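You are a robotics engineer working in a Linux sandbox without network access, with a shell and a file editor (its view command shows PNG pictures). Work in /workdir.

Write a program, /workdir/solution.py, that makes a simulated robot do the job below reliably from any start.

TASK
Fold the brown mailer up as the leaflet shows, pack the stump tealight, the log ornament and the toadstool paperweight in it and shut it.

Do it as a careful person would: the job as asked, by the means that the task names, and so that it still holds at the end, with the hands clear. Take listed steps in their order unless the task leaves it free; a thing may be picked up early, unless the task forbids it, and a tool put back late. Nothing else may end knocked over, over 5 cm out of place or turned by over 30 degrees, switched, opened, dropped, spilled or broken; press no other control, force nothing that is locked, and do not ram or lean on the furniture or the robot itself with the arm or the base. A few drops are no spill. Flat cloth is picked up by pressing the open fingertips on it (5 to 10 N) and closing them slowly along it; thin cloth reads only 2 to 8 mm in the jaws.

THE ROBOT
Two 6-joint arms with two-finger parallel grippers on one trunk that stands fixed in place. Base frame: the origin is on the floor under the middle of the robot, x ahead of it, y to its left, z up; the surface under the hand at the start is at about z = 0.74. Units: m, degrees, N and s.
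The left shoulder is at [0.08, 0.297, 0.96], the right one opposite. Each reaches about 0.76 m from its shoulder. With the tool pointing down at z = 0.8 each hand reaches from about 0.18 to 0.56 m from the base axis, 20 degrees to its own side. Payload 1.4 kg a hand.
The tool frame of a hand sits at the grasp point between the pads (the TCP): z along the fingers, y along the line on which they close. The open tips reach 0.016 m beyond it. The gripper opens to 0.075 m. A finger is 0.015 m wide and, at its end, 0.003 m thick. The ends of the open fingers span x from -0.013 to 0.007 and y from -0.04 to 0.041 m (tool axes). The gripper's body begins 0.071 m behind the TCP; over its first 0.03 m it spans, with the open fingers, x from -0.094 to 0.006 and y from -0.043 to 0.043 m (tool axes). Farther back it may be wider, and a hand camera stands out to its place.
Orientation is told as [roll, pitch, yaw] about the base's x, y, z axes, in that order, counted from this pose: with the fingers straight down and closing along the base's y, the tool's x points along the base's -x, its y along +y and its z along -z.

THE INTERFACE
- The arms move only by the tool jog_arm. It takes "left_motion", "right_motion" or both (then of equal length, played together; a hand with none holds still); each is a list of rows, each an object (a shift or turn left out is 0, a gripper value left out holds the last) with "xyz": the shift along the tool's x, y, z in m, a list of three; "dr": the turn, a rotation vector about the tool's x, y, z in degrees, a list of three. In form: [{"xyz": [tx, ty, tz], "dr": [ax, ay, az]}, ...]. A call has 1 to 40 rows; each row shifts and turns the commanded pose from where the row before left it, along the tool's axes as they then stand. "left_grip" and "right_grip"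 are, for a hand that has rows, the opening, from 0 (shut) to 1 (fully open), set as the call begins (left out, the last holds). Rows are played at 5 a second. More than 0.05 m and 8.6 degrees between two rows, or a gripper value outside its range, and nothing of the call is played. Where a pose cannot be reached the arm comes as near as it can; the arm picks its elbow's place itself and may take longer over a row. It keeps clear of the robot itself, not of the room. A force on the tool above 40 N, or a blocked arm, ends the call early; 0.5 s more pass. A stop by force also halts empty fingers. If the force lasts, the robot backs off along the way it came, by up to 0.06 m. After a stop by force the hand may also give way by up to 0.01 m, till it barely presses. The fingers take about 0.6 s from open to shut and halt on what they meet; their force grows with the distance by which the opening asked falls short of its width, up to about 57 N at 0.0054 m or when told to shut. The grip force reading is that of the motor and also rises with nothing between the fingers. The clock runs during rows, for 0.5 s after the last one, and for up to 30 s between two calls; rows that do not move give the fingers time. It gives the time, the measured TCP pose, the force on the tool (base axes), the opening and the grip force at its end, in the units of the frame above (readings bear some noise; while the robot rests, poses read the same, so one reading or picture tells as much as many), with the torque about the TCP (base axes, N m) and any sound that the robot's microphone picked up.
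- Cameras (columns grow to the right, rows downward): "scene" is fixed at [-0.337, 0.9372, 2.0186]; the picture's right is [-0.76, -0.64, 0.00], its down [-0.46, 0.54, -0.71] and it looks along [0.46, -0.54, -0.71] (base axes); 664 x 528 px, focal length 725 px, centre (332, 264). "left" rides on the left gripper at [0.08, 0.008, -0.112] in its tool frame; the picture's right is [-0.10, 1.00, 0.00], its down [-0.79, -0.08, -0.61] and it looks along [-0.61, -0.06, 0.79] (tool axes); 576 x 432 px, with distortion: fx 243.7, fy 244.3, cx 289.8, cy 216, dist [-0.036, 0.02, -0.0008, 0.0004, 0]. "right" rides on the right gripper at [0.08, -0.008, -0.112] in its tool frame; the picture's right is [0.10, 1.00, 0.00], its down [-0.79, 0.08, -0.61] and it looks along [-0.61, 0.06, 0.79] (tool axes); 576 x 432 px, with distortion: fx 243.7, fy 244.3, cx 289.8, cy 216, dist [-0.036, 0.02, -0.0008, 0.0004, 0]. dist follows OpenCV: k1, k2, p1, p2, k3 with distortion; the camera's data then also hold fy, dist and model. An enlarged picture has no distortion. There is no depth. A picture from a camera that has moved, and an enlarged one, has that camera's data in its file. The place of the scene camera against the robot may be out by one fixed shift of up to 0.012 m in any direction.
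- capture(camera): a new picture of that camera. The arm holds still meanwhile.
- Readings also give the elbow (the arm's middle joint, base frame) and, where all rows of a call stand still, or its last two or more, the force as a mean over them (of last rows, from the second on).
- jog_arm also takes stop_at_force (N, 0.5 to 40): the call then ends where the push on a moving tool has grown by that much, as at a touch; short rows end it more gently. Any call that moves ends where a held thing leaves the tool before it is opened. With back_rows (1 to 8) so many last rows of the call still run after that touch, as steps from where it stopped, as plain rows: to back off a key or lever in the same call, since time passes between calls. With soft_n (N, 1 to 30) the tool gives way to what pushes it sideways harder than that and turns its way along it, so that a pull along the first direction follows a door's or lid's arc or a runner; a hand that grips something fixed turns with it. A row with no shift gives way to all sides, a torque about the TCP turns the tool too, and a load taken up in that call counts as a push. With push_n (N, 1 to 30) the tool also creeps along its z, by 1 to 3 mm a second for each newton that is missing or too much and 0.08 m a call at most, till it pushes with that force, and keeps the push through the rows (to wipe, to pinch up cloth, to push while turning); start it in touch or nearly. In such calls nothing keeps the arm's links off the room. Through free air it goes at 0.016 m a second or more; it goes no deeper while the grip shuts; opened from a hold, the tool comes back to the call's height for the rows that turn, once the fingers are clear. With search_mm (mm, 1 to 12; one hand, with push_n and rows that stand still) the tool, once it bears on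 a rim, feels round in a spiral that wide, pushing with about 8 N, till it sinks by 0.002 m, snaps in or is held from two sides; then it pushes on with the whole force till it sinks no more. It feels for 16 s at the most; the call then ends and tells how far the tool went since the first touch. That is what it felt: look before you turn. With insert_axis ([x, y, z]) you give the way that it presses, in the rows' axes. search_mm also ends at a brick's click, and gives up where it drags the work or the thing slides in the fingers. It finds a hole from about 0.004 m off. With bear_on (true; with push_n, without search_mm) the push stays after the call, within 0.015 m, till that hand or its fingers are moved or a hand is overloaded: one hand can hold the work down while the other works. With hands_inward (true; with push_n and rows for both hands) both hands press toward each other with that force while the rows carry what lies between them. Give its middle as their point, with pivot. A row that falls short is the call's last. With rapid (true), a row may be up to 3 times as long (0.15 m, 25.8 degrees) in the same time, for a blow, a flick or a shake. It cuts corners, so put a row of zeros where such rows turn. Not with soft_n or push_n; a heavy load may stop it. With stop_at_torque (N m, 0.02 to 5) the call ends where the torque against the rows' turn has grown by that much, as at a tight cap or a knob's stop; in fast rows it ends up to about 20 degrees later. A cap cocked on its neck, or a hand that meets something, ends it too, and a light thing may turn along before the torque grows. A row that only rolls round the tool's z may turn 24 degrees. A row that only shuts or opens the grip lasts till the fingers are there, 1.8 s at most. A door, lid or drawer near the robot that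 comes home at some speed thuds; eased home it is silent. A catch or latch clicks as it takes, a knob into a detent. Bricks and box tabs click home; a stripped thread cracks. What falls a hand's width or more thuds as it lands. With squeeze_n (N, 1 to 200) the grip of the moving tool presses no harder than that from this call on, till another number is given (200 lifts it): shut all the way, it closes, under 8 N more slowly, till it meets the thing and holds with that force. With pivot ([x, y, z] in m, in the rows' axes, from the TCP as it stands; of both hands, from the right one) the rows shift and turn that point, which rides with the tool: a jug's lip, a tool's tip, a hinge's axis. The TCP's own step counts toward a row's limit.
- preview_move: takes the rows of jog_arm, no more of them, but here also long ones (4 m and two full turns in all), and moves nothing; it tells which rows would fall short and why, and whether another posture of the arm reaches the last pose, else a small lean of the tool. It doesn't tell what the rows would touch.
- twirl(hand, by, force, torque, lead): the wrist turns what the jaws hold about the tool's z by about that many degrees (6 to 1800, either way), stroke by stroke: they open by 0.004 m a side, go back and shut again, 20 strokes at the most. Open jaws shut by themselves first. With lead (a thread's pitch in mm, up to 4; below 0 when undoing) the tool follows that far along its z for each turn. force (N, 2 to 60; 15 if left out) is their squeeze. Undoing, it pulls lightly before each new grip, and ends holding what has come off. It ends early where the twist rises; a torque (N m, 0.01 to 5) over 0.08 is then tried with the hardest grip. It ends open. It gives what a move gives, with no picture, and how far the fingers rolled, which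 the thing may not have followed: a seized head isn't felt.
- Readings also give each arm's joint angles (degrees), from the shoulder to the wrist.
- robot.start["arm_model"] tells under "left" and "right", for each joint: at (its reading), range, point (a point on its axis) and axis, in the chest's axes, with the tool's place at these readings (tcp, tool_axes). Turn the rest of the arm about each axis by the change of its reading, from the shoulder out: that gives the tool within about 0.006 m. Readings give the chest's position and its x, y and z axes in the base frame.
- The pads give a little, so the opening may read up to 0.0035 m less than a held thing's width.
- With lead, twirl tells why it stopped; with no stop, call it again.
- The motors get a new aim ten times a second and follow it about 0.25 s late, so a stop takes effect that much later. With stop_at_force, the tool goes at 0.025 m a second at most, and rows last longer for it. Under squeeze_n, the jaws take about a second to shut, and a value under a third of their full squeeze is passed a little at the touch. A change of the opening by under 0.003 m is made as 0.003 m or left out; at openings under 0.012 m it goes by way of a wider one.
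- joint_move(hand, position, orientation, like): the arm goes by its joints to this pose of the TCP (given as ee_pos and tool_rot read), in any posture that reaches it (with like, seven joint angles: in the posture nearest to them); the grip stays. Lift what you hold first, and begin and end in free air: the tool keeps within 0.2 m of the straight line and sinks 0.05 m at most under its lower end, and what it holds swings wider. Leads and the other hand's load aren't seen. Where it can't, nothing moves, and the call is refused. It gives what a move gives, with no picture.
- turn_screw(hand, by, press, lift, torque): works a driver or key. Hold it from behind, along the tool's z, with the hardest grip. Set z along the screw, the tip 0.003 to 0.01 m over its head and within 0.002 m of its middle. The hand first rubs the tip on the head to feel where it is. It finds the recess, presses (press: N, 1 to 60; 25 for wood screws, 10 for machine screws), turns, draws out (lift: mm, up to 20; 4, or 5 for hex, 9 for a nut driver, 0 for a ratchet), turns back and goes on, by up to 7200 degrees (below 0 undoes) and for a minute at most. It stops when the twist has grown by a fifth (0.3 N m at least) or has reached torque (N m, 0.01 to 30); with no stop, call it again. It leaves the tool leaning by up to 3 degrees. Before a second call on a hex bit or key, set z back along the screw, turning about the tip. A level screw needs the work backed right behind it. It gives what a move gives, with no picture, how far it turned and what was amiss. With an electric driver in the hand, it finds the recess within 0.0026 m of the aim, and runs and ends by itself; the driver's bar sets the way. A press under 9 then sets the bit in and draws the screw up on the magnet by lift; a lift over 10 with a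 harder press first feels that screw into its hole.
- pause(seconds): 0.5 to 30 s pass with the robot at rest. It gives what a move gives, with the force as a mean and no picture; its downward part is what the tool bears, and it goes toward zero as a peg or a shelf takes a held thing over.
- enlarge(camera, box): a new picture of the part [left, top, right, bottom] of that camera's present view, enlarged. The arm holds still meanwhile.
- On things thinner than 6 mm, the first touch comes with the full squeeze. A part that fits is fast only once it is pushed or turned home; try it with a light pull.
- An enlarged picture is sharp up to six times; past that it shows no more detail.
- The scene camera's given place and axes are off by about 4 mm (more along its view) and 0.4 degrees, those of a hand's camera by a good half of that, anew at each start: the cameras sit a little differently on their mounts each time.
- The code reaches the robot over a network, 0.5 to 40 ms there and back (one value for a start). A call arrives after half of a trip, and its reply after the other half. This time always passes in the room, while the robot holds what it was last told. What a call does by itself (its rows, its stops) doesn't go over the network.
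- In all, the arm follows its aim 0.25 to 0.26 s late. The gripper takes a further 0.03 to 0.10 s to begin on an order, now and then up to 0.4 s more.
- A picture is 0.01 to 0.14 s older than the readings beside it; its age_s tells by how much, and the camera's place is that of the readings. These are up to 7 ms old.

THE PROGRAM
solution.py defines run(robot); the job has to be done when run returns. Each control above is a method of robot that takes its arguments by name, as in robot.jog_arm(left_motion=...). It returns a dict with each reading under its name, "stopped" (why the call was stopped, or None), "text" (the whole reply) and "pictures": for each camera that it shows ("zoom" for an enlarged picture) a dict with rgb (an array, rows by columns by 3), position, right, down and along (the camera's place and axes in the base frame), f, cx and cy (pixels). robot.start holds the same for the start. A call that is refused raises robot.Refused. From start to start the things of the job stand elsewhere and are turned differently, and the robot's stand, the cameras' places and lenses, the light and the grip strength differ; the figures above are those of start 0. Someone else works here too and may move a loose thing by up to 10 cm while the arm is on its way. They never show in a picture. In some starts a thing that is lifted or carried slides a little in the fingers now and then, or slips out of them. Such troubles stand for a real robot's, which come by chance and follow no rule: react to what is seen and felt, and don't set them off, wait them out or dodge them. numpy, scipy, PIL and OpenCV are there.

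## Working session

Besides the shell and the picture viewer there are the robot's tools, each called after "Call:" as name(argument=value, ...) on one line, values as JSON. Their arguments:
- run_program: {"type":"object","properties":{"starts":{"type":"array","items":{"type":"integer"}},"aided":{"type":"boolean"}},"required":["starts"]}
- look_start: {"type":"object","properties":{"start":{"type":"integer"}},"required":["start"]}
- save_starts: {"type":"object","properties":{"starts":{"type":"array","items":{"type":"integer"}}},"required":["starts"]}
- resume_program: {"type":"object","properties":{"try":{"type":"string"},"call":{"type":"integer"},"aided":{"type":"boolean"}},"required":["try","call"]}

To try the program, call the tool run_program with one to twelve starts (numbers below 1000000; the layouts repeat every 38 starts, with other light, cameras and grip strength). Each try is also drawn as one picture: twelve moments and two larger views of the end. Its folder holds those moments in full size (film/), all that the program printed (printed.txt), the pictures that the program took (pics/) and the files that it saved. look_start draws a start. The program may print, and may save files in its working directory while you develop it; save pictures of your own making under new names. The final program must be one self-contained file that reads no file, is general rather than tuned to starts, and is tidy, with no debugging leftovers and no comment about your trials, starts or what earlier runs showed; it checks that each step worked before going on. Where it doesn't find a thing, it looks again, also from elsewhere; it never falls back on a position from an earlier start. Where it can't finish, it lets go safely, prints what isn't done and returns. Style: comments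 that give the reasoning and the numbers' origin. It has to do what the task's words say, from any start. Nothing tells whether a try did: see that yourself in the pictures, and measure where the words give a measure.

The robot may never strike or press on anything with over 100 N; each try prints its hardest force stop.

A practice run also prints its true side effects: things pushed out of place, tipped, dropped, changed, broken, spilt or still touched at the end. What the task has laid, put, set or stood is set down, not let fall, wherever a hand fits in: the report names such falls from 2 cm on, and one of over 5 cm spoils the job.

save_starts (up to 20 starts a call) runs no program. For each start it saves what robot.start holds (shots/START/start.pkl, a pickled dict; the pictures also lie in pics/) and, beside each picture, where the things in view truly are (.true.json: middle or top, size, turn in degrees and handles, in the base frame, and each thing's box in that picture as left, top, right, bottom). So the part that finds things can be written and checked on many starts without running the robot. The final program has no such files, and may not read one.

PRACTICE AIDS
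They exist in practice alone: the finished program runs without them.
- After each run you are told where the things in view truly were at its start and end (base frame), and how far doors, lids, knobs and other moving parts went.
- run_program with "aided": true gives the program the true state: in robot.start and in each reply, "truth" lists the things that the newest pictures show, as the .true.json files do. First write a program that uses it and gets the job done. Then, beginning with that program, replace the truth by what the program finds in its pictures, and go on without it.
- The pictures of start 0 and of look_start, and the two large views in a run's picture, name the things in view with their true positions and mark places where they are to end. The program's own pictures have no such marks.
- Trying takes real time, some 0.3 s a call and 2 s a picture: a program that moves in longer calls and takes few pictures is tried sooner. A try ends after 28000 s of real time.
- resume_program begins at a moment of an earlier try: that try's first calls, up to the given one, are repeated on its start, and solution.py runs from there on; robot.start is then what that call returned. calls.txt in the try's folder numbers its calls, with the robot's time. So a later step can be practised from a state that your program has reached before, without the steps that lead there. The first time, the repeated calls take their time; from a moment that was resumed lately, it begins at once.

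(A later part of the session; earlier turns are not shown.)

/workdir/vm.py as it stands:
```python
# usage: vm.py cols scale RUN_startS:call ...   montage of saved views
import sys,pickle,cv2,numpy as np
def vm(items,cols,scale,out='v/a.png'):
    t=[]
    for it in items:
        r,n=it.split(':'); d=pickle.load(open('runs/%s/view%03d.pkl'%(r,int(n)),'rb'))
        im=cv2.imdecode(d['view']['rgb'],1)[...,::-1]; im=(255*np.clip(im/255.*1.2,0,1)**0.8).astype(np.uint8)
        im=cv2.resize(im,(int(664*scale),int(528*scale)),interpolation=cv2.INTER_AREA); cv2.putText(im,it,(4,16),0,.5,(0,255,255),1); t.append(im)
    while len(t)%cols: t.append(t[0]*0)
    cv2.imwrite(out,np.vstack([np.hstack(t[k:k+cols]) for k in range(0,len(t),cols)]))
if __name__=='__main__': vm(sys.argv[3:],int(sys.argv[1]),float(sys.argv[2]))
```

Call:
run_program(starts=[26,20,5,3,15,29,7,2,6,31], aided=true)

```text
start 26: the program ran to its end; ended at 717 s after 471 calls; force stops 0; side effects: none; picture: runs/058_start26/film.png
truly, at the start (base frame, m): brown mailer middle [0.385, 0.05, 0.741], turned -97.0 degrees; stump tealight middle [0.339, 0.505, 0.75], turned -36.0 degrees; brown mailer inside top [0.389, 0.05, 0.743], turned -97.0 degrees; log ornament middle [0.329, 0.342, 0.75], turned -90.0 degrees; toadstool paperweight middle [0.46, -0.2, 0.75], turned 174.0 degrees; resin scale middle [0.43, -0.67, 0.887], turned -90.0 degrees; brown mailer left front ear middle [0.317, 0.172, 0.741], turned to -0.0 degrees (shut 90.0, open 0.0); brown mailer left inner wall middle [0.407, 0.237, 0.741], turned to 0.0 degrees (shut 90.0, open 0.0); brown mailer left wall top middle [0.403, 0.205, 0.741], turned to 0.0 degrees (shut 90.0, open 0.0); brown mailer left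 outer wall middle [0.399, 0.172, 0.741], turned to -0.0 degrees (shut 90.0, open 0.0); brown mailer front wall middle [0.302, 0.06, 0.741], turned to 0.0 degrees (shut 90.0, open 0.0); brown mailer left back ear middle [0.48, 0.153, 0.741], turned to 0.0 degrees (shut 90.0, open 0.0); brown mailer right inner wall middle [0.363, -0.137, 0.741], turned to 0.0 degrees (shut 90.0, open 0.0); brown mailer right wall top middle [0.367, -0.105, 0.741], turned to 0.0 degrees (shut 90.0, open 0.0); brown mailer back wall middle [0.468, 0.04, 0.741], turned to -0.0 degrees (shut 90.0, open 0.0); brown mailer left lid wing middle [0.562, 0.134, 0.741], turned to 0.0 degrees (shut 90.0, open 0.0)
truly, at the end (base frame, m): brown mailer right wall top middle [0.427, -0.084, 0.801], turned to 78.4 degrees (shut 90.0, open 0.0); brown mailer left wall top middle [0.425, 0.097, 0.8], turned to 92.9 degrees (shut 90.0, open 0.0); brown mailer right outer wall middle [0.427, -0.087, 0.771], turned to 89.6 degrees (shut 90.0, open 0.0); brown mailer left outer wall middle [0.425, 0.1, 0.771], turned to 89.5 degrees (shut 90.0, open 0.0); brown mailer right inner wall middle [0.427, -0.08, 0.773], turned to 100.7 degrees (shut 90.0, open 0.0); brown mailer left front ear middle [0.394, 0.096, 0.77], turned to 89.5 degrees (shut 90.0, open 0.0); brown mailer left inner wall middle [0.425, 0.093, 0.771], turned to 86.4 degrees (shut 90.0, open 0.0); brown mailer left lid wing middle [0.426, 0.086, 0.777], turned to 95.1 degrees (shut 90.0, open 0.0); brown mailer lid middle [0.426, 0.006, 0.798], turned to 91.5 degrees (shut 90.0, open 0.0); brown mailer front wall middle [0.372, 0.006, 0.771], turned to 89.3 degrees (shut 90.0, open 0.0); brown mailer tuck flap middle [0.375, 0.006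, 0.77], turned to 88.1 degrees (shut 90.0, open 0.0); brown mailer back wall middle [0.479, 0.007, 0.771], turned to 91.0 degrees (shut 90.0, open 0.0); mailer leaflet middle [0.763, 0.165, 0.873], turned -77.0 degrees
truly, parts that move: brown mailer left front ear turns from 90 (shut) to 0 (open) degrees: -0 at the start, -34.5 to 172 on the way, 89.5 at the end; brown mailer left inner wall turns from 90 (shut) to 0 (open) degrees: 0 at the start, 0 to 110.3 on the way, 86.4 at the end; brown mailer left wall top turns from 90 (shut) to 0 (open) degrees: 0 at the start, -0.2 to 99.1 on the way, 92.9 at the end; brown mailer left outer wall turns from 90 (shut) to 0 (open) degrees: -0 at the start, -0 to 94.1 on the way, 89.5 at the end; brown mailer front wall turns from 90 (shut) to 0 (open) degrees: 0 at the start, -0.1 to 149 on the way, 89.3 at the end; brown mailer left back ear turns from 90 (shut) to 0 (open) degrees: 0 at the start, -40.8 to 172 on the way, 89.5 at the end; brown mailer right inner wall turns from 90 (shut) to 0 (open) degrees: 0 at the start, 0 to 113.3 on the way, 100.7 at the end; brown mailer right wall top turns from 90 (shut) to 0 (open) degrees: 0 at the start, 0 to 79.5 on the way, 78.4 at the end

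start 20: the program ran to its end; ended at 716 s after 485 calls; force stops 1, the hardest at 40 N; side effects: none; picture: runs/058_start20/film.png
truly, at the start (base frame, m): brown mailer middle [0.405, 0.087, 0.741], turned -84.0 degrees; stump tealight middle [0.617, 0.336, 0.75], turned -89.0 degrees; brown mailer inside top [0.409, 0.088, 0.743], turned -84.0 degrees; log ornament middle [0.492, 0.313, 0.75], turned 100.0 degrees; toadstool paperweight middle [0.406, -0.281, 0.75], turned 74.0 degrees; brown mailer right front ear middle [0.336, -0.035, 0.741], turned to -0.0 degrees (shut 90.0, open 0.0); brown mailer left front ear middle [0.311, 0.191, 0.741], turned to -0.0 degrees (shut 90.0, open 0.0); brown mailer left outer wall middle [0.391, 0.21, 0.741], turned to -0.0 degrees (shut 90.0, open 0.0); brown mailer left wall top middle [0.388, 0.242, 0.741], turned to 0.0 degrees (shut 90.0, open 0.0); brown mailer left inner wall middle [0.384, 0.274, 0.741], turned to 0.0 degrees (shut 90.0, open 0.0); brown mailer front wall middle [0.322, 0.078, 0.741], turned to 0.0 degrees (shut 90.0, open 0.0); brown mailer right outer wall middle [0.418, -0.035, 0.741], turned to -0.0 degrees (shut 90.0, open 0.0); brown mailer right wall top middle [0.422, -0.068, 0.741], turned to 0.0 degrees (shut 90.0, open 0.0); brown mailer left back ear middle [0.474, 0.209, 0.741], turned to 0.0 degrees (shut 90.0, open 0.0); brown mailer right inner wall middle [0.425, -0.1, 0.741], turned to 0.0 degrees (shut 90.0, open 0.0); brown mailer back wall middle [0.488, 0.096, 0.741], turned to -0.0 degrees (shut 90.0, open 0.0)
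truly, at the end (base frame, m): brown mailer middle [0.438, -0.008, 0.741], turned -90.0 degrees; brown mailer left wall top middle [0.438, 0.082, 0.8], turned to 90.5 degrees (shut 90.0, open 0.0); brown mailer right wall top middle [0.438, -0.098, 0.801], turned to 82.5 degrees (shut 90.0, open 0.0); brown mailer left outer wall middle [0.438, 0.086, 0.771], turned to 89.5 degrees (shut 90.0, open 0.0); brown mailer right outer wall middle [0.438, -0.101, 0.771], turned to 89.6 degrees (shut 90.0, open 0.0); brown mailer left front ear middle [0.408, 0.082, 0.77], turned to 89.5 degrees (shut 90.0, open 0.0); brown mailer left inner wall middle [0.438, 0.078, 0.771], turned to 88.8 degrees (shut 90.0, open 0.0); brown mailer left lid wing middle [0.439, 0.072, 0.777], turned to 95.1 degrees (shut 90.0, open 0.0); brown mailer right inner wall middle [0.438, -0.094, 0.772], turned to 96.7 degrees (shut 90.0, open 0.0); brown mailer right lid wing middle [0.439, -0.088, 0.777], turned to 94.4 degrees (shut 90.0, open 0.0); brown mailer lid middle [0.439, -0.008, 0.798], turned to 91.4 degrees (shut 90.0, open 0.0); brown mailer front wall middle [0.384, -0.008, 0.771], turned to 89.3 degrees (shut 90.0, open 0.0); brown mailer tuck flap middle [0.387, -0.008, 0.77], turned to 88.2 degrees (shut 90.0, open 0.0); brown mailer back wall middle [0.492, -0.008, 0.771], turned to 91.1 degrees (shut 90.0, open 0.0); mailer leaflet middle [0.8, 0.096, 0.873], turned -90.0 degrees
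truly, parts that move: brown mailer right front ear turns from 90 (shut) to 0 (open) degrees: -0 at the start, -32 to 172 on the way, 89.5 at the end; brown mailer left front ear turns from 90 (shut) to 0 (open) degrees: -0 at the start, -32 to 172 on the way, 89.5 at the end; brown mailer left outer wall turns from 90 (shut) to 0 (open) degrees: -0 at the start, -0.3 to 92.2 on the way, 89.5 at the end; brown mailer left wall top turns from 90 (shut) to 0 (open) degrees: 0 at the start, 0 to 98.3 on the way, 90.5 at the end; brown mailer left inner wall turns from 90 (shut) to 0 (open) degrees: 0 at the start, 0 to 111.5 on the way, 88.8 at the end; brown mailer front wall turns from 90 (shut) to 0 (open) degrees: 0 at the start, 0 to 148.4 on the way, 89.3 at the end; brown mailer right outer wall turns from 90 (shut) to 0 (open) degrees: -0 at the start, -0 to 94.5 on the way, 89.6 at the end; brown mailer right wall top turns from 90 (shut) to 0 (open) degrees: 0 at the start, -0.2 to 89.9 on the way, 82.5 at the end

start 5: the program ran to its end; ended at 750 s after 527 calls; force stops 0; side effects: none; picture: runs/058_start5/film.png
truly, at the start (base frame, m): brown mailer middle [0.431, 0.027, 0.741], turned -107.0 degrees; stump tealight middle [0.391, 0.279, 0.75], turned -1.0 degrees; brown mailer inside top [0.435, 0.026, 0.743], turned -107.0 degrees; log ornament middle [0.63, 0.201, 0.75], turned -147.0 degrees; toadstool paperweight middle [0.419, -0.331, 0.75], turned -12.0 degrees; brown mailer right inner wall middle [0.375, -0.152, 0.741], turned to 0.0 degrees (shut 90.0, open 0.0); brown mailer right front ear middle [0.319, -0.057, 0.741], turned to -0.0 degrees (shut 90.0, open 0.0); brown mailer right wall top middle [0.385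, -0.121, 0.741], turned to 0.0 degrees (shut 90.0, open 0.0); brown mailer right outer wall middle [0.395, -0.09, 0.741], turned to -0.0 degrees (shut 90.0, open 0.0); brown mailer right back ear middle [0.476, -0.106, 0.741], turned to 0.0 degrees (shut 90.0, open 0.0); brown mailer front wall middle [0.352, 0.052, 0.741], turned to 0.0 degrees (shut 90.0, open 0.0); brown mailer back wall middle [0.511, 0.002, 0.741], turned to -0.0 degrees (shut 90.0, open 0.0); brown mailer right lid wing middle [0.559, -0.121, 0.741], turned to 0.0 degrees (shut 90.0, open 0.0); brown mailer left front ear middle [0.387, 0.16, 0.741], turned to -0.0 degrees (shut 90.0, open 0.0); brown mailer lid middle [0.589, -0.022, 0.741], turned to -0.0 degrees (shut 90.0, open 0.0); brown mailer left outer wall middle [0.468, 0.145, 0.741], turned to -0.0 degrees (shut 90.0, open 0.0)
truly, at the end (base frame, m): brown mailer middle [0.427, 0.009, 0.741], turned -90.0 degrees; brown mailer right wall top middle [0.428, -0.081, 0.801], turned to 80.2 degrees (shut 90.0, open 0.0); brown mailer left wall top middle [0.427, 0.099, 0.8], turned to 92.9 degrees (shut 90.0, open 0.0); brown mailer right outer wall middle [0.428, -0.085, 0.771], turned to 89.6 degrees (shut 90.0, open 0.0); brown mailer right front ear middle [0.397, -0.082, 0.77], turned to 89.5 degrees (shut 90.0, open 0.0); brown mailer left outer wall middle [0.427, 0.102, 0.771], turned to 89.5 degrees (shut 90.0, open 0.0); brown mailer left front ear middle [0.396, 0.099, 0.77], turned to 89.5 degrees (shut 90.0, open 0.0); brown mailer right inner wall middle [0.428, -0.078, 0.773], turned to 99.0 degrees (shut 90.0, open 0.0); brown mailer right lid wing middle [0.429, -0.071, 0.777], turned to 94.9 degrees (shut 90.0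, open 0.0); brown mailer left lid wing middle [0.428, 0.089, 0.777], turned to 94.6 degrees (shut 90.0, open 0.0); brown mailer left inner wall middle [0.427, 0.095, 0.771], turned to 86.4 degrees (shut 90.0, open 0.0); brown mailer lid middle [0.428, 0.009, 0.798], turned to 91.4 degrees (shut 90.0, open 0.0); brown mailer front wall middle [0.373, 0.008, 0.771], turned to 89.3 degrees (shut 90.0, open 0.0); brown mailer tuck flap middle [0.376, 0.008, 0.77], turned to 88.2 degrees (shut 90.0, open 0.0); brown mailer back wall middle [0.481, 0.009, 0.771], turned to 91.1 degrees (shut 90.0, open 0.0)
truly, parts that move: brown mailer right inner wall turns from 90 (shut) to 0 (open) degrees: 0 at the start, 0 to 112.8 on the way, 99 at the end; brown mailer right front ear turns from 90 (shut) to 0 (open) degrees: -0 at the start, -34.6 to 172 on the way, 89.5 at the end; brown mailer right wall top turns from 90 (shut) to 0 (open) degrees: 0 at the start, -0.1 to 93.3 on the way, 80.2 at the end; brown mailer right outer wall turns from 90 (shut) to 0 (open) degrees: -0 at the start, -0 to 93 on the way, 89.6 at the end; brown mailer right back ear turns from 90 (shut) to 0 (open) degrees: 0 at the start, -59.9 to 163.7 on the way, 89.5 at the end; brown mailer front wall turns from 90 (shut) to 0 (open) degrees: 0 at the start, -0.1 to 149 on the way, 89.3 at the end; brown mailer back wall turns from 90 (shut) to 0 (open) degrees: -0 at the start, -0.1 to 155.7 on the way, 91.1 at the end; brown mailer right lid wing turns from 90 (shut) to 0 (open) degrees: 0 at the start, 0 to 172 on the way, 94.9 at the end

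start 3: the program ran to its end; ended at 719 s after 490 calls; force stops 1, the hardest at 40 N; side effects: none; picture: runs/058_start3/film.png
truly, at the start (base frame, m): brown mailer middle [0.379, -0.12, 0.741], turned -118.0 degrees; stump tealight middle [0.267, 0.058, 0.75], turned 12.0 degrees; brown mailer inside top [0.383, -0.122, 0.743], turned -118.0 degrees; log ornament middle [0.314, 0.325, 0.75], turned 37.0 degrees; toadstool paperweight middle [0.33, -0.46, 0.75], turned -46.0 degrees; brown mailer left front ear middle [0.361, 0.019, 0.741], turned to -0.0 degrees (shut 90.0, open 0.0); brown mailer right outer wall middle [0.321, -0.228, 0.741], turned to -0.0 degrees (shut 90.0, open 0.0); brown mailer right back ear middle [0.398, -0.259, 0.741], turned to 0.0 degrees (shut 90.0, open 0.0); brown mailer right wall top middle [0.306, -0.257, 0.741], turned to 0.0 degrees (shut 90.0, open 0.0); brown mailer right inner wall middle [0.29, -0.286, 0.741], turned to 0.0 degrees (shut 90.0, open 0.0); brown mailer back wall middle [0.453, -0.16, 0.741], turned to -0.0 degrees (shut 90.0, open 0.0); brown mailer left wall top middle [0.453, 0.017, 0.741], turned to 0.0 degrees (shut 90.0, open 0.0); brown mailer left outer wall middle [0.437, -0.012, 0.741], turned to -0.0 degrees (shut 90.0, open 0.0); brown mailer left inner wall middle [0.468, 0.046, 0.741], turned to 0.0 degrees (shut 90.0, open 0.0); brown mailer right front ear middle [0.253, -0.181, 0.741], turned to -0.0 degrees (shut 90.0, open 0.0); brown mailer front wall middle [0.306, -0.081, 0.741], turned to 0.0 degrees (shut 90.0, open 0.0)
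truly, at the end (base frame, m): brown mailer middle [0.424, -0.01, 0.741], turned -92.0 degrees; brown mailer right wall top middle [0.421, -0.1, 0.801], turned to 80.5 degrees (shut 90.0, open 0.0); brown mailer left wall top middle [0.428, 0.081, 0.8], turned to 92.8 degrees (shut 90.0, open 0.0); brown mailer right outer wall middle [0.421, -0.103, 0.771], turned to 89.6 degrees (shut 90.0, open 0.0); brown mailer left outer wall middle [0.428, 0.084, 0.771], turned to 89.5 degrees (shut 90.0, open 0.0); brown mailer right inner wall middle [0.421, -0.096, 0.773], turned to 98.7 degrees (shut 90.0, open 0.0); brown mailer right lid wing middle [0.422, -0.09, 0.777], turned to 94.8 degrees (shut 90.0, open 0.0); brown mailer left inner wall middle [0.427, 0.077, 0.771], turned to 86.5 degrees (shut 90.0, open 0.0); brown mailer left lid wing middle [0.428, 0.07, 0.777], turned to 95.4 degrees (shut 90.0, open 0.0); brown mailer lid middle [0.425, -0.01, 0.798], turned to 91.4 degrees (shut 90.0, open 0.0); brown mailer front wall middle [0.37, -0.008, 0.771], turned to 89.2 degrees (shut 90.0, open 0.0); brown mailer tuck flap middle [0.373, -0.008, 0.77], turned to 88.2 degrees (shut 90.0, open 0.0); brown mailer back wall middle [0.478, -0.012, 0.771], turned to 91.2 degrees (shut 90.0, open 0.0); mailer leaflet middle [0.704, 0.074, 0.873], turned -77.0 degrees
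truly, parts that move: brown mailer left front ear turns from 90 (shut) to 0 (open) degrees: -0 at the start, -24.4 to 172 on the way, 89.5 at the end; brown mailer right outer wall turns from 90 (shut) to 0 (open) degrees: -0 at the start, -0 to 93.6 on the way, 89.6 at the end; brown mailer right back ear turns from 90 (shut) to 0 (open) degrees: 0 at the start, -57.6 to 165.1 on the way, 89.5 at the end; brown mailer right wall top turns from 90 (shut) to 0 (open) degrees: 0 at the start, -9.5 to 90.9 on the way, 80.5 at the end; brown mailer right inner wall turns from 90 (shut) to 0 (open) degrees: 0 at the start, -1.4 to 111 on the way, 98.7 at the end; brown mailer back wall turns from 90 (shut) to 0 (open) degrees: -0 at the start, -0 to 155.1 on the way, 91.2 at the end; brown mailer left wall top turns from 90 (shut) to 0 (open) degrees: 0 at the start, 0 to 99.4 on the way, 92.8 at the end; brown mailer left outer wall turns from 90 (shut) to 0 (open) degrees: -0 at the start, -0 to 96.4 on the way, 89.5 at the end

start 15: the program ran to its end; ended at 679 s after 455 calls; force stops 0; side effects: none; picture: runs/058_start15/film.png
truly, at the start (base frame, m): brown mailer middle [0.475, 0.193, 0.741], turned -102.0 degrees; stump tealight middle [0.489, 0.47, 0.75], turned -13.0 degrees; brown mailer inside top [0.479, 0.192, 0.743], turned -102.0 degrees; log ornament middle [0.513, 0.558, 0.75], turned 96.0 degrees; toadstool paperweight middle [0.595, -0.112, 0.75], turned 138.0 degrees; brown mailer right front ear middle [0.371, 0.099, 0.741], turned to -0.0 degrees (shut 90.0, open 0.0); brown mailer right inner wall middle [0.436, 0.009, 0.741], turned to 0.0 degrees (shut 90.0, open 0.0); brown mailer right wall top middle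 [0.442, 0.04, 0.741], turned to 0.0 degrees (shut 90.0, open 0.0); brown mailer right outer wall middle [0.449, 0.073, 0.741], turned to -0.0 degrees (shut 90.0, open 0.0); brown mailer left front ear middle [0.418, 0.321, 0.741], turned to -0.0 degrees (shut 90.0, open 0.0); brown mailer front wall middle [0.393, 0.21, 0.741], turned to 0.0 degrees (shut 90.0, open 0.0); brown mailer right back ear middle [0.531, 0.065, 0.741], turned to 0.0 degrees (shut 90.0, open 0.0); brown mailer left inner wall middle [0.514, 0.377, 0.741], turned to 0.0 degrees (shut 90.0, open 0.0); brown mailer left wall top middle [0.507, 0.345, 0.741], turned to 0.0 degrees (shut 90.0, open 0.0); brown mailer left outer wall middle [0.5, 0.313, 0.741], turned to -0.0 degrees (shut 90.0, open 0.0); brown mailer back wall middle [0.557, 0.175, 0.741], turned to -0.0 degrees (shut 90.0, open 0.0)
truly, at the end (base frame, m): brown mailer middle [0.436, -0.009, 0.741], turned -91.0 degrees; brown mailer right wall top middle [0.435, -0.099, 0.801], turned to 80.5 degrees (shut 90.0, open 0.0); brown mailer left wall top middle [0.436, 0.081, 0.801], turned to 87.7 degrees (shut 90.0, open 0.0); brown mailer left outer wall middle [0.437, 0.085, 0.771], turned to 89.5 degrees (shut 90.0, open 0.0); brown mailer right outer wall middle [0.434, -0.102, 0.771], turned to 89.6 degrees (shut 90.0, open 0.0); brown mailer left front ear middle [0.406, 0.082, 0.77], turned to 89.5 degrees (shut 90.0, open 0.0); brown mailer right front ear middle [0.404, -0.099, 0.77], turned to 89.5 degrees (shut 90.0, open 0.0); brown mailer right inner wall middle [0.435, -0.095, 0.773], turned to 98.7 degrees (shut 90.0, open 0.0); brown mailer right lid wing middle [0.435, -0.089, 0.777], turned to 94.7 degrees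 (shut 90.0, open 0.0); brown mailer left inner wall middle [0.436, 0.077, 0.772], turned to 91.6 degrees (shut 90.0, open 0.0); brown mailer left lid wing middle [0.437, 0.071, 0.777], turned to 95.1 degrees (shut 90.0, open 0.0); brown mailer lid middle [0.436, -0.009, 0.798], turned to 91.4 degrees (shut 90.0, open 0.0); brown mailer front wall middle [0.381, -0.008, 0.771], turned to 89.2 degrees (shut 90.0, open 0.0); brown mailer tuck flap middle [0.384, -0.008, 0.77], turned to 88.2 degrees (shut 90.0, open 0.0); brown mailer back wall middle [0.489, -0.01, 0.771], turned to 91.1 degrees (shut 90.0, open 0.0)
truly, parts that move: brown mailer right front ear turns from 90 (shut) to 0 (open) degrees: -0 at the start, -29.8 to 172 on the way, 89.5 at the end; brown mailer right inner wall turns from 90 (shut) to 0 (open) degrees: 0 at the start, 0 to 111.7 on the way, 98.7 at the end; brown mailer right wall top turns from 90 (shut) to 0 (open) degrees: 0 at the start, 0 to 89.8 on the way, 80.5 at the end; brown mailer right outer wall turns from 90 (shut) to 0 (open) degrees: -0 at the start, -0.1 to 96 on the way, 89.6 at the end; brown mailer left front ear turns from 90 (shut) to 0 (open) degrees: -0 at the start, -29.8 to 172 on the way, 89.5 at the end; brown mailer front wall turns from 90 (shut) to 0 (open) degrees: 0 at the start, -0.1 to 147.9 on the way, 89.2 at the end; brown mailer right back ear turns from 90 (shut) to 0 (open) degrees: 0 at the start, -44.5 to 162.3 on the way, 89.5 at the end; brown mailer left inner wall turns from 90 (shut) to 0 (open) degrees: 0 at the start, 0 to 110.4 on the way, 91.6 at the end

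start 29: the program ran to its end; ended at 698 s after 474 calls; force stops 0; side effects: none; picture: runs/058_start29/film.png
truly, at the start (base frame, m): brown mailer middle [0.401, -0.056, 0.741], turned -80.0 degrees; stump tealight middle [0.538, 0.193, 0.75], turned -144.0 degrees; brown mailer inside top [0.405, -0.056, 0.743], turned -80.0 degrees; log ornament middle [0.516, 0.333, 0.75], turned -136.0 degrees; toadstool paperweight middle [0.597, -0.314, 0.75], turned -68.0 degrees; brown mailer front wall middle [0.319, -0.071, 0.741], turned to -0.0 degrees (shut 90.0, open 0.0); brown mailer left inner wall middle [0.368, 0.129, 0.741], turned to 0.0 degrees (shut 90.0, open 0.0); brown mailer left wall top middle [0.374, 0.097, 0.741], turned to 0.0 degrees (shut 90.0, open 0.0); brown mailer right front ear middle [0.339, -0.183, 0.741], turned to -0.0 degrees (shut 90.0, open 0.0); brown mailer left front ear middle [0.3, 0.041, 0.741], turned to -0.0 degrees (shut 90.0, open 0.0); brown mailer left outer wall middle [0.379, 0.065, 0.741], turned to -0.0 degrees (shut 90.0, open 0.0); brown mailer right outer wall middle [0.422, -0.178, 0.741], turned to -0.0 degrees (shut 90.0, open 0.0); brown mailer right wall top middle [0.428, -0.21, 0.741], turned to 0.0 degrees (shut 90.0, open 0.0); brown mailer left back ear middle [0.462, 0.07, 0.741], turned to 0.0 degrees (shut 90.0, open 0.0); brown mailer right inner wall middle [0.433, -0.242, 0.741], turned to 0.0 degrees (shut 90.0, open 0.0); brown mailer back wall middle [0.483, -0.042, 0.741], turned to -0.0 degrees (shut 90.0, open 0.0)
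truly, at the end (base frame, m): brown mailer middle [0.437, 0.0, 0.741], turned -89.0 degrees; brown mailer right wall top middle [0.439, -0.09, 0.801], turned to 81.0 degrees (shut 90.0, open 0.0); brown mailer left wall top middle [0.436, 0.091, 0.8], turned to 92.3 degrees (shut 90.0, open 0.0); brown mailer right outer wall middle [0.439, -0.093, 0.771], turned to 89.6 degrees (shut 90.0, open 0.0); brown mailer right front ear middle [0.408, -0.09, 0.77], turned to 89.5 degrees (shut 90.0, open 0.0); brown mailer left outer wall middle [0.436, 0.094, 0.771], turned to 89.5 degrees (shut 90.0, open 0.0); brown mailer right inner wall middle [0.439, -0.086, 0.773], turned to 98.2 degrees (shut 90.0, open 0.0); brown mailer right lid wing middle [0.439, -0.08, 0.777], turned to 95.0 degrees (shut 90.0, open 0.0); brown mailer left lid wing middle [0.437, 0.081, 0.777], turned to 94.5 degrees (shut 90.0, open 0.0); brown mailer left inner wall middle [0.436, 0.087, 0.771], turned to 87.0 degrees (shut 90.0, open 0.0); brown mailer lid middle [0.438, 0.0, 0.798], turned to 91.3 degrees (shut 90.0, open 0.0); brown mailer front wall middle [0.383, 0.0, 0.771], turned to 89.2 degrees (shut 90.0, open 0.0); brown mailer tuck flap middle [0.386, 0.0, 0.77], turned to 88.2 degrees (shut 90.0, open 0.0); brown mailer back wall middle [0.491, 0.001, 0.771], turned to 91.2 degrees (shut 90.0, open 0.0); mailer leaflet middle [0.828, -0.145, 0.873], turned -95.0 degrees
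truly, parts that move: brown mailer front wall turns from 90 (shut) to 0 (open) degrees: -0 at the start, -0.1 to 149.1 on the way, 89.2 at the end; brown mailer left inner wall turns from 90 (shut) to 0 (open) degrees: 0 at the start, 0 to 111.5 on the way, 87 at the end; brown mailer left wall top turns from 90 (shut) to 0 (open) degrees: 0 at the start, 0 to 99.1 on the way, 92.3 at the end; brown mailer right front ear turns from 90 (shut) to 0 (open) degrees: -0 at the start, -34.5 to 172 on the way, 89.5 at the end; brown mailer left front ear turns from 90 (shut) to 0 (open) degrees: -0 at the start, -34.5 to 172 on the way, 89.5 at the end; brown mailer left outer wall turns from 90 (shut) to 0 (open) degrees: -0 at the start, -0.1 to 91.7 on the way, 89.5 at the end; brown mailer right outer wall turns from 90 (shut) to 0 (open) degrees: -0 at the start, -0 to 93.9 on the way, 89.6 at the end; brown mailer right wall top turns from 90 (shut) to 0 (open) degrees: 0 at the start, -0.1 to 87.1 on the way, 81 at the end

start 7: the program ran to its end; ended at 710 s after 486 calls; force stops 0; side effects: none; picture: runs/058_start7/film.png
truly, at the start (base frame, m): brown mailer middle [0.275, 0.159, 0.741], turned -118.0 degrees; stump tealight middle [0.494, 0.328, 0.75], turned -33.0 degrees; brown mailer inside top [0.279, 0.157, 0.743], turned -118.0 degrees; log ornament middle [0.381, 0.455, 0.75], turned -158.0 degrees; toadstool paperweight middle [0.313, -0.093, 0.75], turned 3.0 degrees; brown mailer left inner wall middle [0.363, 0.325, 0.741], turned to 0.0 degrees (shut 90.0, open 0.0); brown mailer left wall top middle [0.348, 0.296, 0.741], turned to 0.0 degrees (shut 90.0, open 0.0); brown mailer right back ear middle [0.294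, 0.02, 0.741], turned to 0.0 degrees (shut 90.0, open 0.0); brown mailer left front ear middle [0.256, 0.297, 0.741], turned to -0.0 degrees (shut 90.0, open 0.0); brown mailer left outer wall middle [0.333, 0.267, 0.741], turned to -0.0 degrees (shut 90.0, open 0.0); brown mailer right outer wall middle [0.217, 0.05, 0.741], turned to -0.0 degrees (shut 90.0, open 0.0); brown mailer right wall top middle [0.202, 0.021, 0.741], turned to 0.0 degrees (shut 90.0, open 0.0); brown mailer right inner wall middle [0.187, -0.008, 0.741], turned to 0.0 degrees (shut 90.0, open 0.0); brown mailer right lid wing middle [0.373, -0.011, 0.741], turned to 0.0 degrees (shut 90.0, open 0.0); brown mailer back wall middle [0.349, 0.119, 0.741], turned to -0.0 degrees (shut 90.0, open 0.0); brown mailer right front ear middle [0.149, 0.097, 0.741], turned to -0.0 degrees (shut 90.0, open 0.0)
truly, at the end (base frame, m): brown mailer middle [0.43, -0.004, 0.741], turned -89.0 degrees; brown mailer right wall top middle [0.43, -0.094, 0.801], turned to 83.9 degrees (shut 90.0, open 0.0); brown mailer left wall top middle [0.429, 0.086, 0.801], turned to 90.4 degrees (shut 90.0, open 0.0); brown mailer right outer wall middle [0.431, -0.097, 0.771], turned to 89.6 degrees (shut 90.0, open 0.0); brown mailer left outer wall middle [0.429, 0.09, 0.771], turned to 89.5 degrees (shut 90.0, open 0.0); brown mailer left front ear middle [0.398, 0.086, 0.77], turned to 89.5 degrees (shut 90.0, open 0.0); brown mailer right inner wall middle [0.43, -0.09, 0.772], turned to 95.4 degrees (shut 90.0, open 0.0); brown mailer right lid wing middle [0.431, -0.084, 0.777], turned to 94.9 degrees (shut 90.0, open 0.0); brown mailer left inner wall middle [0.429, 0.083, 0.771], turned to 88.9 degrees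 (shut 90.0, open 0.0); brown mailer left lid wing middle [0.43, 0.077, 0.777], turned to 94.4 degrees (shut 90.0, open 0.0); brown mailer lid middle [0.43, -0.004, 0.798], turned to 91.4 degrees (shut 90.0, open 0.0); brown mailer front wall middle [0.375, -0.004, 0.771], turned to 89.2 degrees (shut 90.0, open 0.0); brown mailer tuck flap middle [0.378, -0.004, 0.77], turned to 88.2 degrees (shut 90.0, open 0.0); brown mailer back wall middle [0.483, -0.003, 0.771], turned to 91.1 degrees (shut 90.0, open 0.0); mailer leaflet middle [0.704, 0.05, 0.873], turned -91.0 degrees
truly, parts that move: brown mailer left inner wall turns from 90 (shut) to 0 (open) degrees: 0 at the start, 0 to 111.1 on the way, 88.9 at the end; brown mailer left wall top turns from 90 (shut) to 0 (open) degrees: 0 at the start, -0.1 to 98.5 on the way, 90.4 at the end; brown mailer right back ear turns from 90 (shut) to 0 (open) degrees: 0 at the start, -56.8 to 166.4 on the way, 89.5 at the end; brown mailer left front ear turns from 90 (shut) to 0 (open) degrees: -0 at the start, -32 to 172 on the way, 89.5 at the end; brown mailer left outer wall turns from 90 (shut) to 0 (open) degrees: -0 at the start, -0.1 to 93 on the way, 89.5 at the end; brown mailer right outer wall turns from 90 (shut) to 0 (open) degrees: -0 at the start, -0 to 96.4 on the way, 89.6 at the end; brown mailer right wall top turns from 90 (shut) to 0 (open) degrees: 0 at the start, -3 to 96.9 on the way, 83.9 at the end; brown mailer right inner wall turns from 90 (shut) to 0 (open) degrees: 0 at the start, -0.3 to 111.2 on the way, 95.4 at the end

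start 2: the program ran to its end; ended at 748 s after 519 calls; force stops 1, the hardest at 40 N; side effects: none; picture: runs/058_start2/film.png
truly, at the start (base frame, m): brown mailer middle [0.54, -0.048, 0.741], turned 108.0 degrees; stump tealight middle [0.37, 0.099, 0.75], turned -112.0 degrees; brown mailer inside top [0.536, -0.049, 0.743], turned 108.0 degrees; log ornament middle [0.362, 0.329, 0.75], turned 146.0 degrees; toadstool paperweight middle [0.458, -0.311, 0.75], turned -72.0 degrees; brown mailer tuck flap middle [0.308, -0.123, 0.741], turned to -0.0 degrees (shut 90.0, open 0.0); brown mailer right lid wing middle [0.35, -0.001, 0.741], turned to 0.0 degrees (shut 90.0, open 0.0); brown mailer lid middle [0.382, -0.099, 0.741], turned to -0.0 degrees (shut 90.0, open 0.0); brown mailer right back ear middle [0.426, 0.035, 0.741], turned to 0.0 degrees (shut 90.0, open 0.0); brown mailer right inner wall middle [0.482, 0.131, 0.741], turned to 0.0 degrees (shut 90.0, open 0.0); brown mailer left lid wing middle [0.413, -0.198, 0.741], turned to 0.0 degrees (shut 90.0, open 0.0); brown mailer right wall top middle [0.492, 0.1, 0.741], turned to 0.0 degrees (shut 90.0, open 0.0); brown mailer right outer wall middle [0.502, 0.069, 0.741], turned to -0.0 degrees (shut 90.0, open 0.0); brown mailer back wall middle [0.46, -0.074, 0.741], turned to -0.0 degrees (shut 90.0, open 0.0); brown mailer left back ear middle [0.496, -0.182, 0.741], turned to 0.0 degrees (shut 90.0, open 0.0); brown mailer right front ear middle [0.583, 0.085, 0.741], turned to -0.0 degrees (shut 90.0, open 0.0)
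truly, at the end (base frame, m): brown mailer middle [0.44, 0.001, 0.741], turned -89.0 degrees; brown mailer right wall top middle [0.441, -0.09, 0.801], turned to 83.0 degrees (shut 90.0, open 0.0); brown mailer left wall top middle [0.438, 0.091, 0.8], turned to 91.0 degrees (shut 90.0, open 0.0); brown mailer right outer wall middle [0.441, -0.093, 0.771], turned to 89.6 degrees (shut 90.0, open 0.0); brown mailer right front ear middle [0.411, -0.09, 0.77], turned to 89.5 degrees (shut 90.0, open 0.0); brown mailer right inner wall middle [0.441, -0.086, 0.772], turned to 96.2 degrees (shut 90.0, open 0.0); brown mailer left outer wall middle [0.438, 0.094, 0.771], turned to 89.5 degrees (shut 90.0, open 0.0); brown mailer right lid wing middle [0.442, -0.08, 0.777], turned to 94.9 degrees (shut 90.0, open 0.0); brown mailer left lid wing middle [0.439, 0.081, 0.777], turned to 94.6 degrees (shut 90.0, open 0.0); brown mailer left inner wall middle [0.438, 0.087, 0.771], turned to 88.3 degrees (shut 90.0, open 0.0); brown mailer lid middle [0.44, 0.001, 0.798], turned to 91.4 degrees (shut 90.0, open 0.0); brown mailer front wall middle [0.385, 0.0, 0.771], turned to 89.3 degrees (shut 90.0, open 0.0); brown mailer tuck flap middle [0.388, 0.0, 0.77], turned to 88.1 degrees (shut 90.0, open 0.0); brown mailer back wall middle [0.493, 0.002, 0.771], turned to 91.1 degrees (shut 90.0, open 0.0)
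truly, parts that move: brown mailer tuck flap turns from 90 (shut) to 0 (open) degrees: -0 at the start, -0.5 to 128 on the way, 88.1 at the end; brown mailer right lid wing turns from 90 (shut) to 0 (open) degrees: 0 at the start, 0 to 172 on the way, 94.9 at the end; brown mailer lid turns from 90 (shut) to 0 (open) degrees: -0 at the start, -38.1 to 91.4 on the way, 91.4 at the end; brown mailer right back ear turns from 90 (shut) to 0 (open) degrees: 0 at the start, -63.3 to 166.8 on the way, 89.5 at the end; brown mailer right inner wall turns from 90 (shut) to 0 (open) degrees: 0 at the start, 0 to 110.9 on the way, 96.2 at the end; brown mailer left lid wing turns from 90 (shut) to 0 (open) degrees: 0 at the start, 0 to 172 on the way, 94.6 at the end; brown mailer right wall top turns from 90 (shut) to 0 (open) degrees: 0 at the start, -0.1 to 98.5 on the way, 83 at the end; brown mailer right outer wall turns from 90 (shut) to 0 (open) degrees: -0 at the start, -0 to 95.5 on the way, 89.6 at the end

start 6: the program ran to its end; ended at 18 s after 18 calls; force stops 0; side effects: none; picture: runs/058_start6/film.png
truly, at the start (base frame, m): brown mailer middle [0.319, -0.148, 0.741], turned -53.0 degrees; stump tealight middle [0.359, 0.133, 0.75], turned -81.0 degrees; brown mailer inside top [0.322, -0.145, 0.743], turned -53.0 degrees; log ornament middle [0.292, 0.24, 0.75], turned -110.0 degrees; toadstool paperweight middle [0.267, -0.382, 0.75], turned 165.0 degrees; brown mailer left back ear middle [0.316, -0.008, 0.741], turned to 0.0 degrees (shut 90.0, open 0.0); brown mailer left inner wall middle [0.206, 0.003, 0.741], turned to 0.0 degrees (shut 90.0, open 0.0); brown mailer left wall top middle [0.225, -0.023, 0.741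], turned to 0.0 degrees (shut 90.0, open 0.0); brown mailer left outer wall middle [0.245, -0.049, 0.741], turned to -0.0 degrees (shut 90.0, open 0.0); brown mailer right front ear middle [0.322, -0.288, 0.741], turned to -0.0 degrees (shut 90.0, open 0.0); brown mailer right outer wall middle [0.393, -0.246, 0.741], turned to -0.0 degrees (shut 90.0, open 0.0); brown mailer left lid wing middle [0.389, 0.035, 0.741], turned to 0.0 degrees (shut 90.0, open 0.0); brown mailer front wall middle [0.252, -0.198, 0.741], turned to 0.0 degrees (shut 90.0, open 0.0); brown mailer right wall top middle [0.413, -0.272, 0.741], turned to 0.0 degrees (shut 90.0, open 0.0); brown mailer right inner wall middle [0.432, -0.298, 0.741], turned to 0.0 degrees (shut 90.0, open 0.0); brown mailer right back ear middle [0.453, -0.189, 0.741], turned to 0.0 degrees (shut 90.0, open 0.0)
truly, at the end (base frame, m): brown mailer middle [0.319, -0.148, 0.741], turned -53.0 degrees; stump tealight middle [0.359, 0.133, 0.75], turned -81.0 degrees; brown mailer inside top [0.322, -0.145, 0.743], turned -53.0 degrees; log ornament middle [0.292, 0.24, 0.75], turned -110.0 degrees; toadstool paperweight middle [0.267, -0.382, 0.75], turned 165.0 degrees; brown mailer right front ear middle [0.322, -0.288, 0.741], turned to -0.0 degrees (shut 90.0, open 0.0); brown mailer right outer wall middle [0.393, -0.246, 0.741], turned to -0.0 degrees (shut 90.0, open 0.0); brown mailer right wall top middle [0.413, -0.272, 0.741], turned to 0.0 degrees (shut 90.0, open 0.0); brown mailer right inner wall middle [0.432, -0.298, 0.741], turned to 0.0 degrees (shut 90.0, open 0.0); brown mailer front wall middle [0.252, -0.198, 0.741], turned to 0.0 degrees (shut 90.0, open 0.0); brown mailer right back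 ear middle [0.453, -0.189, 0.741], turned to 0.0 degrees (shut 90.0, open 0.0); brown mailer back wall middle [0.386, -0.097, 0.741], turned to -0.0 degrees (shut 90.0, open 0.0); brown mailer left front ear middle [0.185, -0.106, 0.741], turned to -0.0 degrees (shut 90.0, open 0.0); brown mailer right lid wing middle [0.514, -0.131, 0.741], turned to 0.0 degrees (shut 90.0, open 0.0); brown mailer left outer wall middle [0.245, -0.049, 0.741], turned to -0.0 degrees (shut 90.0, open 0.0); brown mailer left lid wing middle [0.389, 0.035, 0.741], turned to 0.0 degrees (shut 90.0, open 0.0)
truly, parts that move: brown mailer left back ear turns from 90 (shut) to 0 (open) degrees: 0 at the start, 0 to 0 on the way, 0 at the end; brown mailer left inner wall turns from 90 (shut) to 0 (open) degrees: 0 at the start, 0 to 0 on the way, 0 at the end; brown mailer left wall top turns from 90 (shut) to 0 (open) degrees: 0 at the start, 0 to 0 on the way, 0 at the end; brown mailer left outer wall turns from 90 (shut) to 0 (open) degrees: -0 at the start, -0 to -0 on the way, -0 at the end; brown mailer right front ear turns from 90 (shut) to 0 (open) degrees: -0 at the start, -0 to -0 on the way, -0 at the end; brown mailer right outer wall turns from 90 (shut) to 0 (open) degrees: -0 at the start, -0 to -0 on the way, -0 at the end; brown mailer left lid wing turns from 90 (shut) to 0 (open) degrees: 0 at the start, 0 to 0 on the way, 0 at the end; brown mailer front wall turns from 90 (shut) to 0 (open) degrees: 0 at the start, 0 to 0 on the way, 0 at the end
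FAILED find the flat mailer

start 31: the program ran to its end; ended at 825 s after 580 calls; force stops 1, the hardest at 40 N; side effects: none; picture: runs/058_start31/film.png
truly, at the start (base frame, m): brown mailer middle [0.568, -0.049, 0.741], turned 106.0 degrees; stump tealight middle [0.609, 0.499, 0.75], turned -7.0 degrees; brown mailer inside top [0.565, -0.05, 0.743], turned 106.0 degrees; log ornament middle [0.501, 0.439, 0.75], turned 71.0 degrees; toadstool paperweight middle [0.503, -0.292, 0.75], turned 154.0 degrees; brown mailer tuck flap middle [0.334, -0.115, 0.741], turned to -0.0 degrees (shut 90.0, open 0.0); brown mailer lid middle [0.409, -0.093, 0.741], turned to -0.0 degrees (shut 90.0, open 0.0); brown mailer right lid wing middle [0.381, 0.006, 0.741], turned to 0.0 degrees (shut 90.0, open 0.0); brown mailer left lid wing middle [0.436, -0.193, 0.741], turned to 0.0 degrees (shut 90.0, open 0.0); brown mailer back wall middle [0.488, -0.071, 0.741], turned to -0.0 degrees (shut 90.0, open 0.0); brown mailer right back ear middle [0.459, 0.038, 0.741], turned to 0.0 degrees (shut 90.0, open 0.0); brown mailer left back ear middle [0.52, -0.18, 0.741], turned to 0.0 degrees (shut 90.0, open 0.0); brown mailer right inner wall middle [0.518, 0.132, 0.741], turned to 0.0 degrees (shut 90.0, open 0.0); brown mailer right wall top middle [0.526, 0.101, 0.741], turned to 0.0 degrees (shut 90.0, open 0.0); brown mailer right outer wall middle [0.535, 0.07, 0.741], turned to -0.0 degrees (shut 90.0, open 0.0); brown mailer left outer wall middle [0.602, -0.167, 0.741], turned to -0.0 degrees (shut 90.0, open 0.0)
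truly, at the end (base frame, m): brown mailer right wall top middle [0.427, -0.099, 0.801], turned to 79.6 degrees (shut 90.0, open 0.0); brown mailer left wall top middle [0.428, 0.081, 0.801], turned to 87.7 degrees (shut 90.0, open 0.0); brown mailer right outer wall middle [0.427, -0.102, 0.771], turned to 89.6 degrees (shut 90.0, open 0.0); brown mailer left outer wall middle [0.428, 0.085, 0.771], turned to 89.5 degrees (shut 90.0, open 0.0); brown mailer left front ear middle [0.397, 0.081, 0.77], turned to 89.5 degrees (shut 90.0, open 0.0); brown mailer right inner wall middle [0.427, -0.095, 0.773], turned to 99.6 degrees (shut 90.0, open 0.0); brown mailer right lid wing middle [0.428, -0.089, 0.777], turned to 94.5 degrees (shut 90.0, open 0.0); brown mailer left inner wall middle [0.428, 0.078, 0.772], turned to 91.6 degrees (shut 90.0, open 0.0); brown mailer left lid wing middle [0.429, 0.071, 0.777], turned to 95.2 degrees (shut 90.0, open 0.0); brown mailer lid middle [0.428, -0.009, 0.798], turned to 91.4 degrees (shut 90.0, open 0.0); brown mailer front wall middle [0.373, -0.009, 0.771], turned to 89.2 degrees (shut 90.0, open 0.0); brown mailer tuck flap middle [0.376, -0.009, 0.77], turned to 88.2 degrees (shut 90.0, open 0.0); brown mailer back wall middle [0.481, -0.009, 0.771], turned to 91.1 degrees (shut 90.0, open 0.0)
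truly, parts that move: brown mailer tuck flap turns from 90 (shut) to 0 (open) degrees: -0 at the start, -1.4 to 127 on the way, 88.2 at the end; brown mailer lid turns from 90 (shut) to 0 (open) degrees: -0 at the start, -36.5 to 91.4 on the way, 91.4 at the end; brown mailer right lid wing turns from 90 (shut) to 0 (open) degrees: 0 at the start, 0 to 172 on the way, 94.5 at the end; brown mailer left lid wing turns from 90 (shut) to 0 (open) degrees: 0 at the start, 0 to 172 on the way, 95.2 at the end; brown mailer back wall turns from 90 (shut) to 0 (open) degrees: -0 at the start, -0.1 to 153 on the way, 91.1 at the end; brown mailer right back ear turns from 90 (shut) to 0 (open) degrees: 0 at the start, -50.3 to 158.9 on the way, 89.5 at the end; brown mailer left back ear turns from 90 (shut) to 0 (open) degrees: 0 at the start, -50.3 to 172 on the way, 89.5 at the end; brown mailer right inner wall turns from 90 (shut) to 0 (open) degrees: 0 at the start, 0 to 112.9 on the way, 99.6 at the end
```

```bash
cd /workdir; ./S 058
```

```text
058_start15 [set_up#0] park:toa see#76:c97(10,10,10) [walls#89] [all_ears#156] [outer_walls#188] [inner_walls#224] CC x2 [contents#285] pack:log pack:stu pack:toa [wings#356] [lid#409] DONE 455 678s F:89 B:91 lid:91 tuck:88 fe+:90 be+:90 w+:95 o+:90 t+:80 i+:99 fe-:90 be-:90 w-:95 o-:90 t-:88 i-:92
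058_start2 [set_up#0] park:toa park:stu #79:stopped in row 7 (left hand): arm was blocked (hand on something outside) WD(bring,slide_blank) see#91:c99(-20,10,10) #97:stopped in row 7 (left hand): arm was blocked (hand on something outside) WD(bring,slide_blank) see#109:c99(-15,11,8) #115:stopped in row 7 (left hand): arm was blocked (hand on something outside) WD(bring,slide_blank) see#127:c99(-15,13,8) #133:stopped in row 7 (left hand): arm was blocked (hand on something outside) WD(bring,slide_blank) [walls#160] [all_ears#227] [outer_walls#259] [inner_walls#295] #318:heard: click, click | stopped in row 5 (right hand): force on tool passed its limit at 40 N  WD(lock_side,press_side) CC [contents#361] pack:log pack:stu pack:toa [wings#426] [lid#475] margin(crease_tuck right -2) DONE 519 748s F:89 B:91 lid:91 tuck:88 fe+:90 be+:90 w+:95 o+:90 t+:83 i+:96 fe-:90 be-:90 w-:95 o-:90 t-:91 i-:88
058_start20 [set_up#0] park:log park:toa #88:stopped in row 5 (right hand): force on tool passed its limit at 40 N  WD(bring,slide_blank) see#100:c99(-26,-40,35) see#117:c99(-20,9,-8) [walls#130] [all_ears#197] [outer_walls#229] [inner_walls#265] CC x2 [contents#324] pack:log pack:stu pack:toa [wings#392] [lid#442] DONE 485 716s F:89 B:91 lid:91 tuck:88 fe+:90 be+:90 w+:94 o+:90 t+:82 i+:97 fe-:90 be-:90 w-:95 o-:90 t-:90 i-:89
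058_start26 [set_up#0] park:toa see#73:c98(-23,-2,10) [walls#86] [all_ears#152] [outer_walls#184] [inner_walls#220] RETRY(inner 1#255) CC x2 [contents#308] pack:log pack:stu pack:toa [wings#375] [lid#421] DONE 471 716s F:89 B:91 lid:92 tuck:88 fe+:90 be+:90 w+:95 o+:90 t+:78 i+:101 fe-:90 be-:90 w-:95 o-:90 t-:93 i-:86
058_start29 [set_up#0] park:stu [walls#91] [all_ears#157] [outer_walls#189] [inner_walls#225] CC x2 [contents#284] pack:log pack:stu pack:toa [wings#349] RETRY(wings 1#377) [lid#427] DONE 474 698s F:89 B:91 lid:91 tuck:88 fe+:90 be+:90 w+:95 o+:90 t+:81 i+:98 fe-:90 be-:90 w-:94 o-:90 t-:92 i-:87
058_start3 [set_up#0] park:stu see#71:c99(-8,-24,7) [walls#84] WD(start_walls) RETRY(front 1#107) [all_ears#172] [outer_walls#204] [inner_walls#240] CC #289:heard: click, click | stopped in row 2 (left hand): force on tool passed its limit at 40 N  WD(lock_side,press_side) [contents#302] park:log pack:log pack:stu pack:toa [wings#384] [lid#445] DONE 490 718s F:89 B:91 lid:91 tuck:88 fe+:90 be+:90 w+:95 o+:90 t+:80 i+:99 fe-:90 be-:90 w-:95 o-:90 t-:93 i-:86
058_start31 [set_up#0] park:toa #65:stopped in row 7 (left hand): arm was blocked (hand on something outside) WD(bring,slide_blank) #83:stopped in row 7 (left hand): arm was blocked (hand on something outside) WD(bring,slide_blank) #101:stopped in row 8 (left hand): arm was blocked (hand on something outside) WD(bring,slide_blank) see#113:c99(-16,15,11) #119:stopped in row 7 (left hand): arm was blocked (hand on something outside) WD(bring,slide_blank) #137:stopped in row 7 (left hand): arm was blocked (hand on something outside) WD(bring,slide_blank) #155:stopped in row 7 (left hand): arm was blocked (hand on something outside) WD(bring,slide_blank) see#167:c98(-24,14,11) #173:stopped in row 7 (left hand): arm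 was blocked (hand on something outside) WD(bring,slide_blank) see#185:c99(-18,9,9) [walls#187] margin(front_wall right -99) margin(stand_by r ... ock_side,press_side) [contents#399] pack:log pack:stu pack:toa [wings#471] [lid#524] DONE 580 824s F:89 B:91 lid:91 tuck:88 fe+:90 be+:90 w+:94 o+:90 t+:80 i+:100 fe-:90 be-:90 w-:95 o-:90 t-:88 i-:92
058_start5 [set_up#0] park:toa park:stu park:log #102:stopped in row 7 (right hand): arm was blocked (hand on something outside) WD(bring,slide_blank) see#114:c99(-8,-2,-11) #120:stopped in row 7 (right hand): arm was blocked (hand on something outside) WD(bring,slide_blank) see#132:c99(-6,-1,-11) [walls#147] [all_ears#214] [outer_walls#246] [inner_walls#282] CC x2 [contents#341] pack:log #349:stopped in row 5 (left hand): held thing left tool WD(pack,pack) !! SEARCH log ornament pack:log pack:stu pack:toa [wings#434] [lid#483] DONE 527 750s F:89 B:91 lid:91 tuck:88 fe+:90 be+:90 w+:95 o+:90 t+:80 i+:99 fe-:90 be-:90 w-:95 o-:90 t-:93 i-:86
058_start6 [set_up#0] WD(set_up,calibrate,calibrate) FAILED find the flat mailer
058_start7 [set_up#0] park:toa see#71:c97(-16,12,8) [walls#84] WD(start_walls) RETRY(front 1#107) see#161:c92(0,-1,0) [all_ears#174] [outer_walls#206] [inner_walls#242] CC x2 [contents#302] park:log pack:log pack:stu pack:toa [wings#382] [lid#430] DONE 486 709s F:89 B:91 lid:91 tuck:88 fe+:90 be+:90 w+:95 o+:90 t+:84 i+:95 fe-:90 be-:90 w-:94 o-:90 t-:90 i-:89
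```

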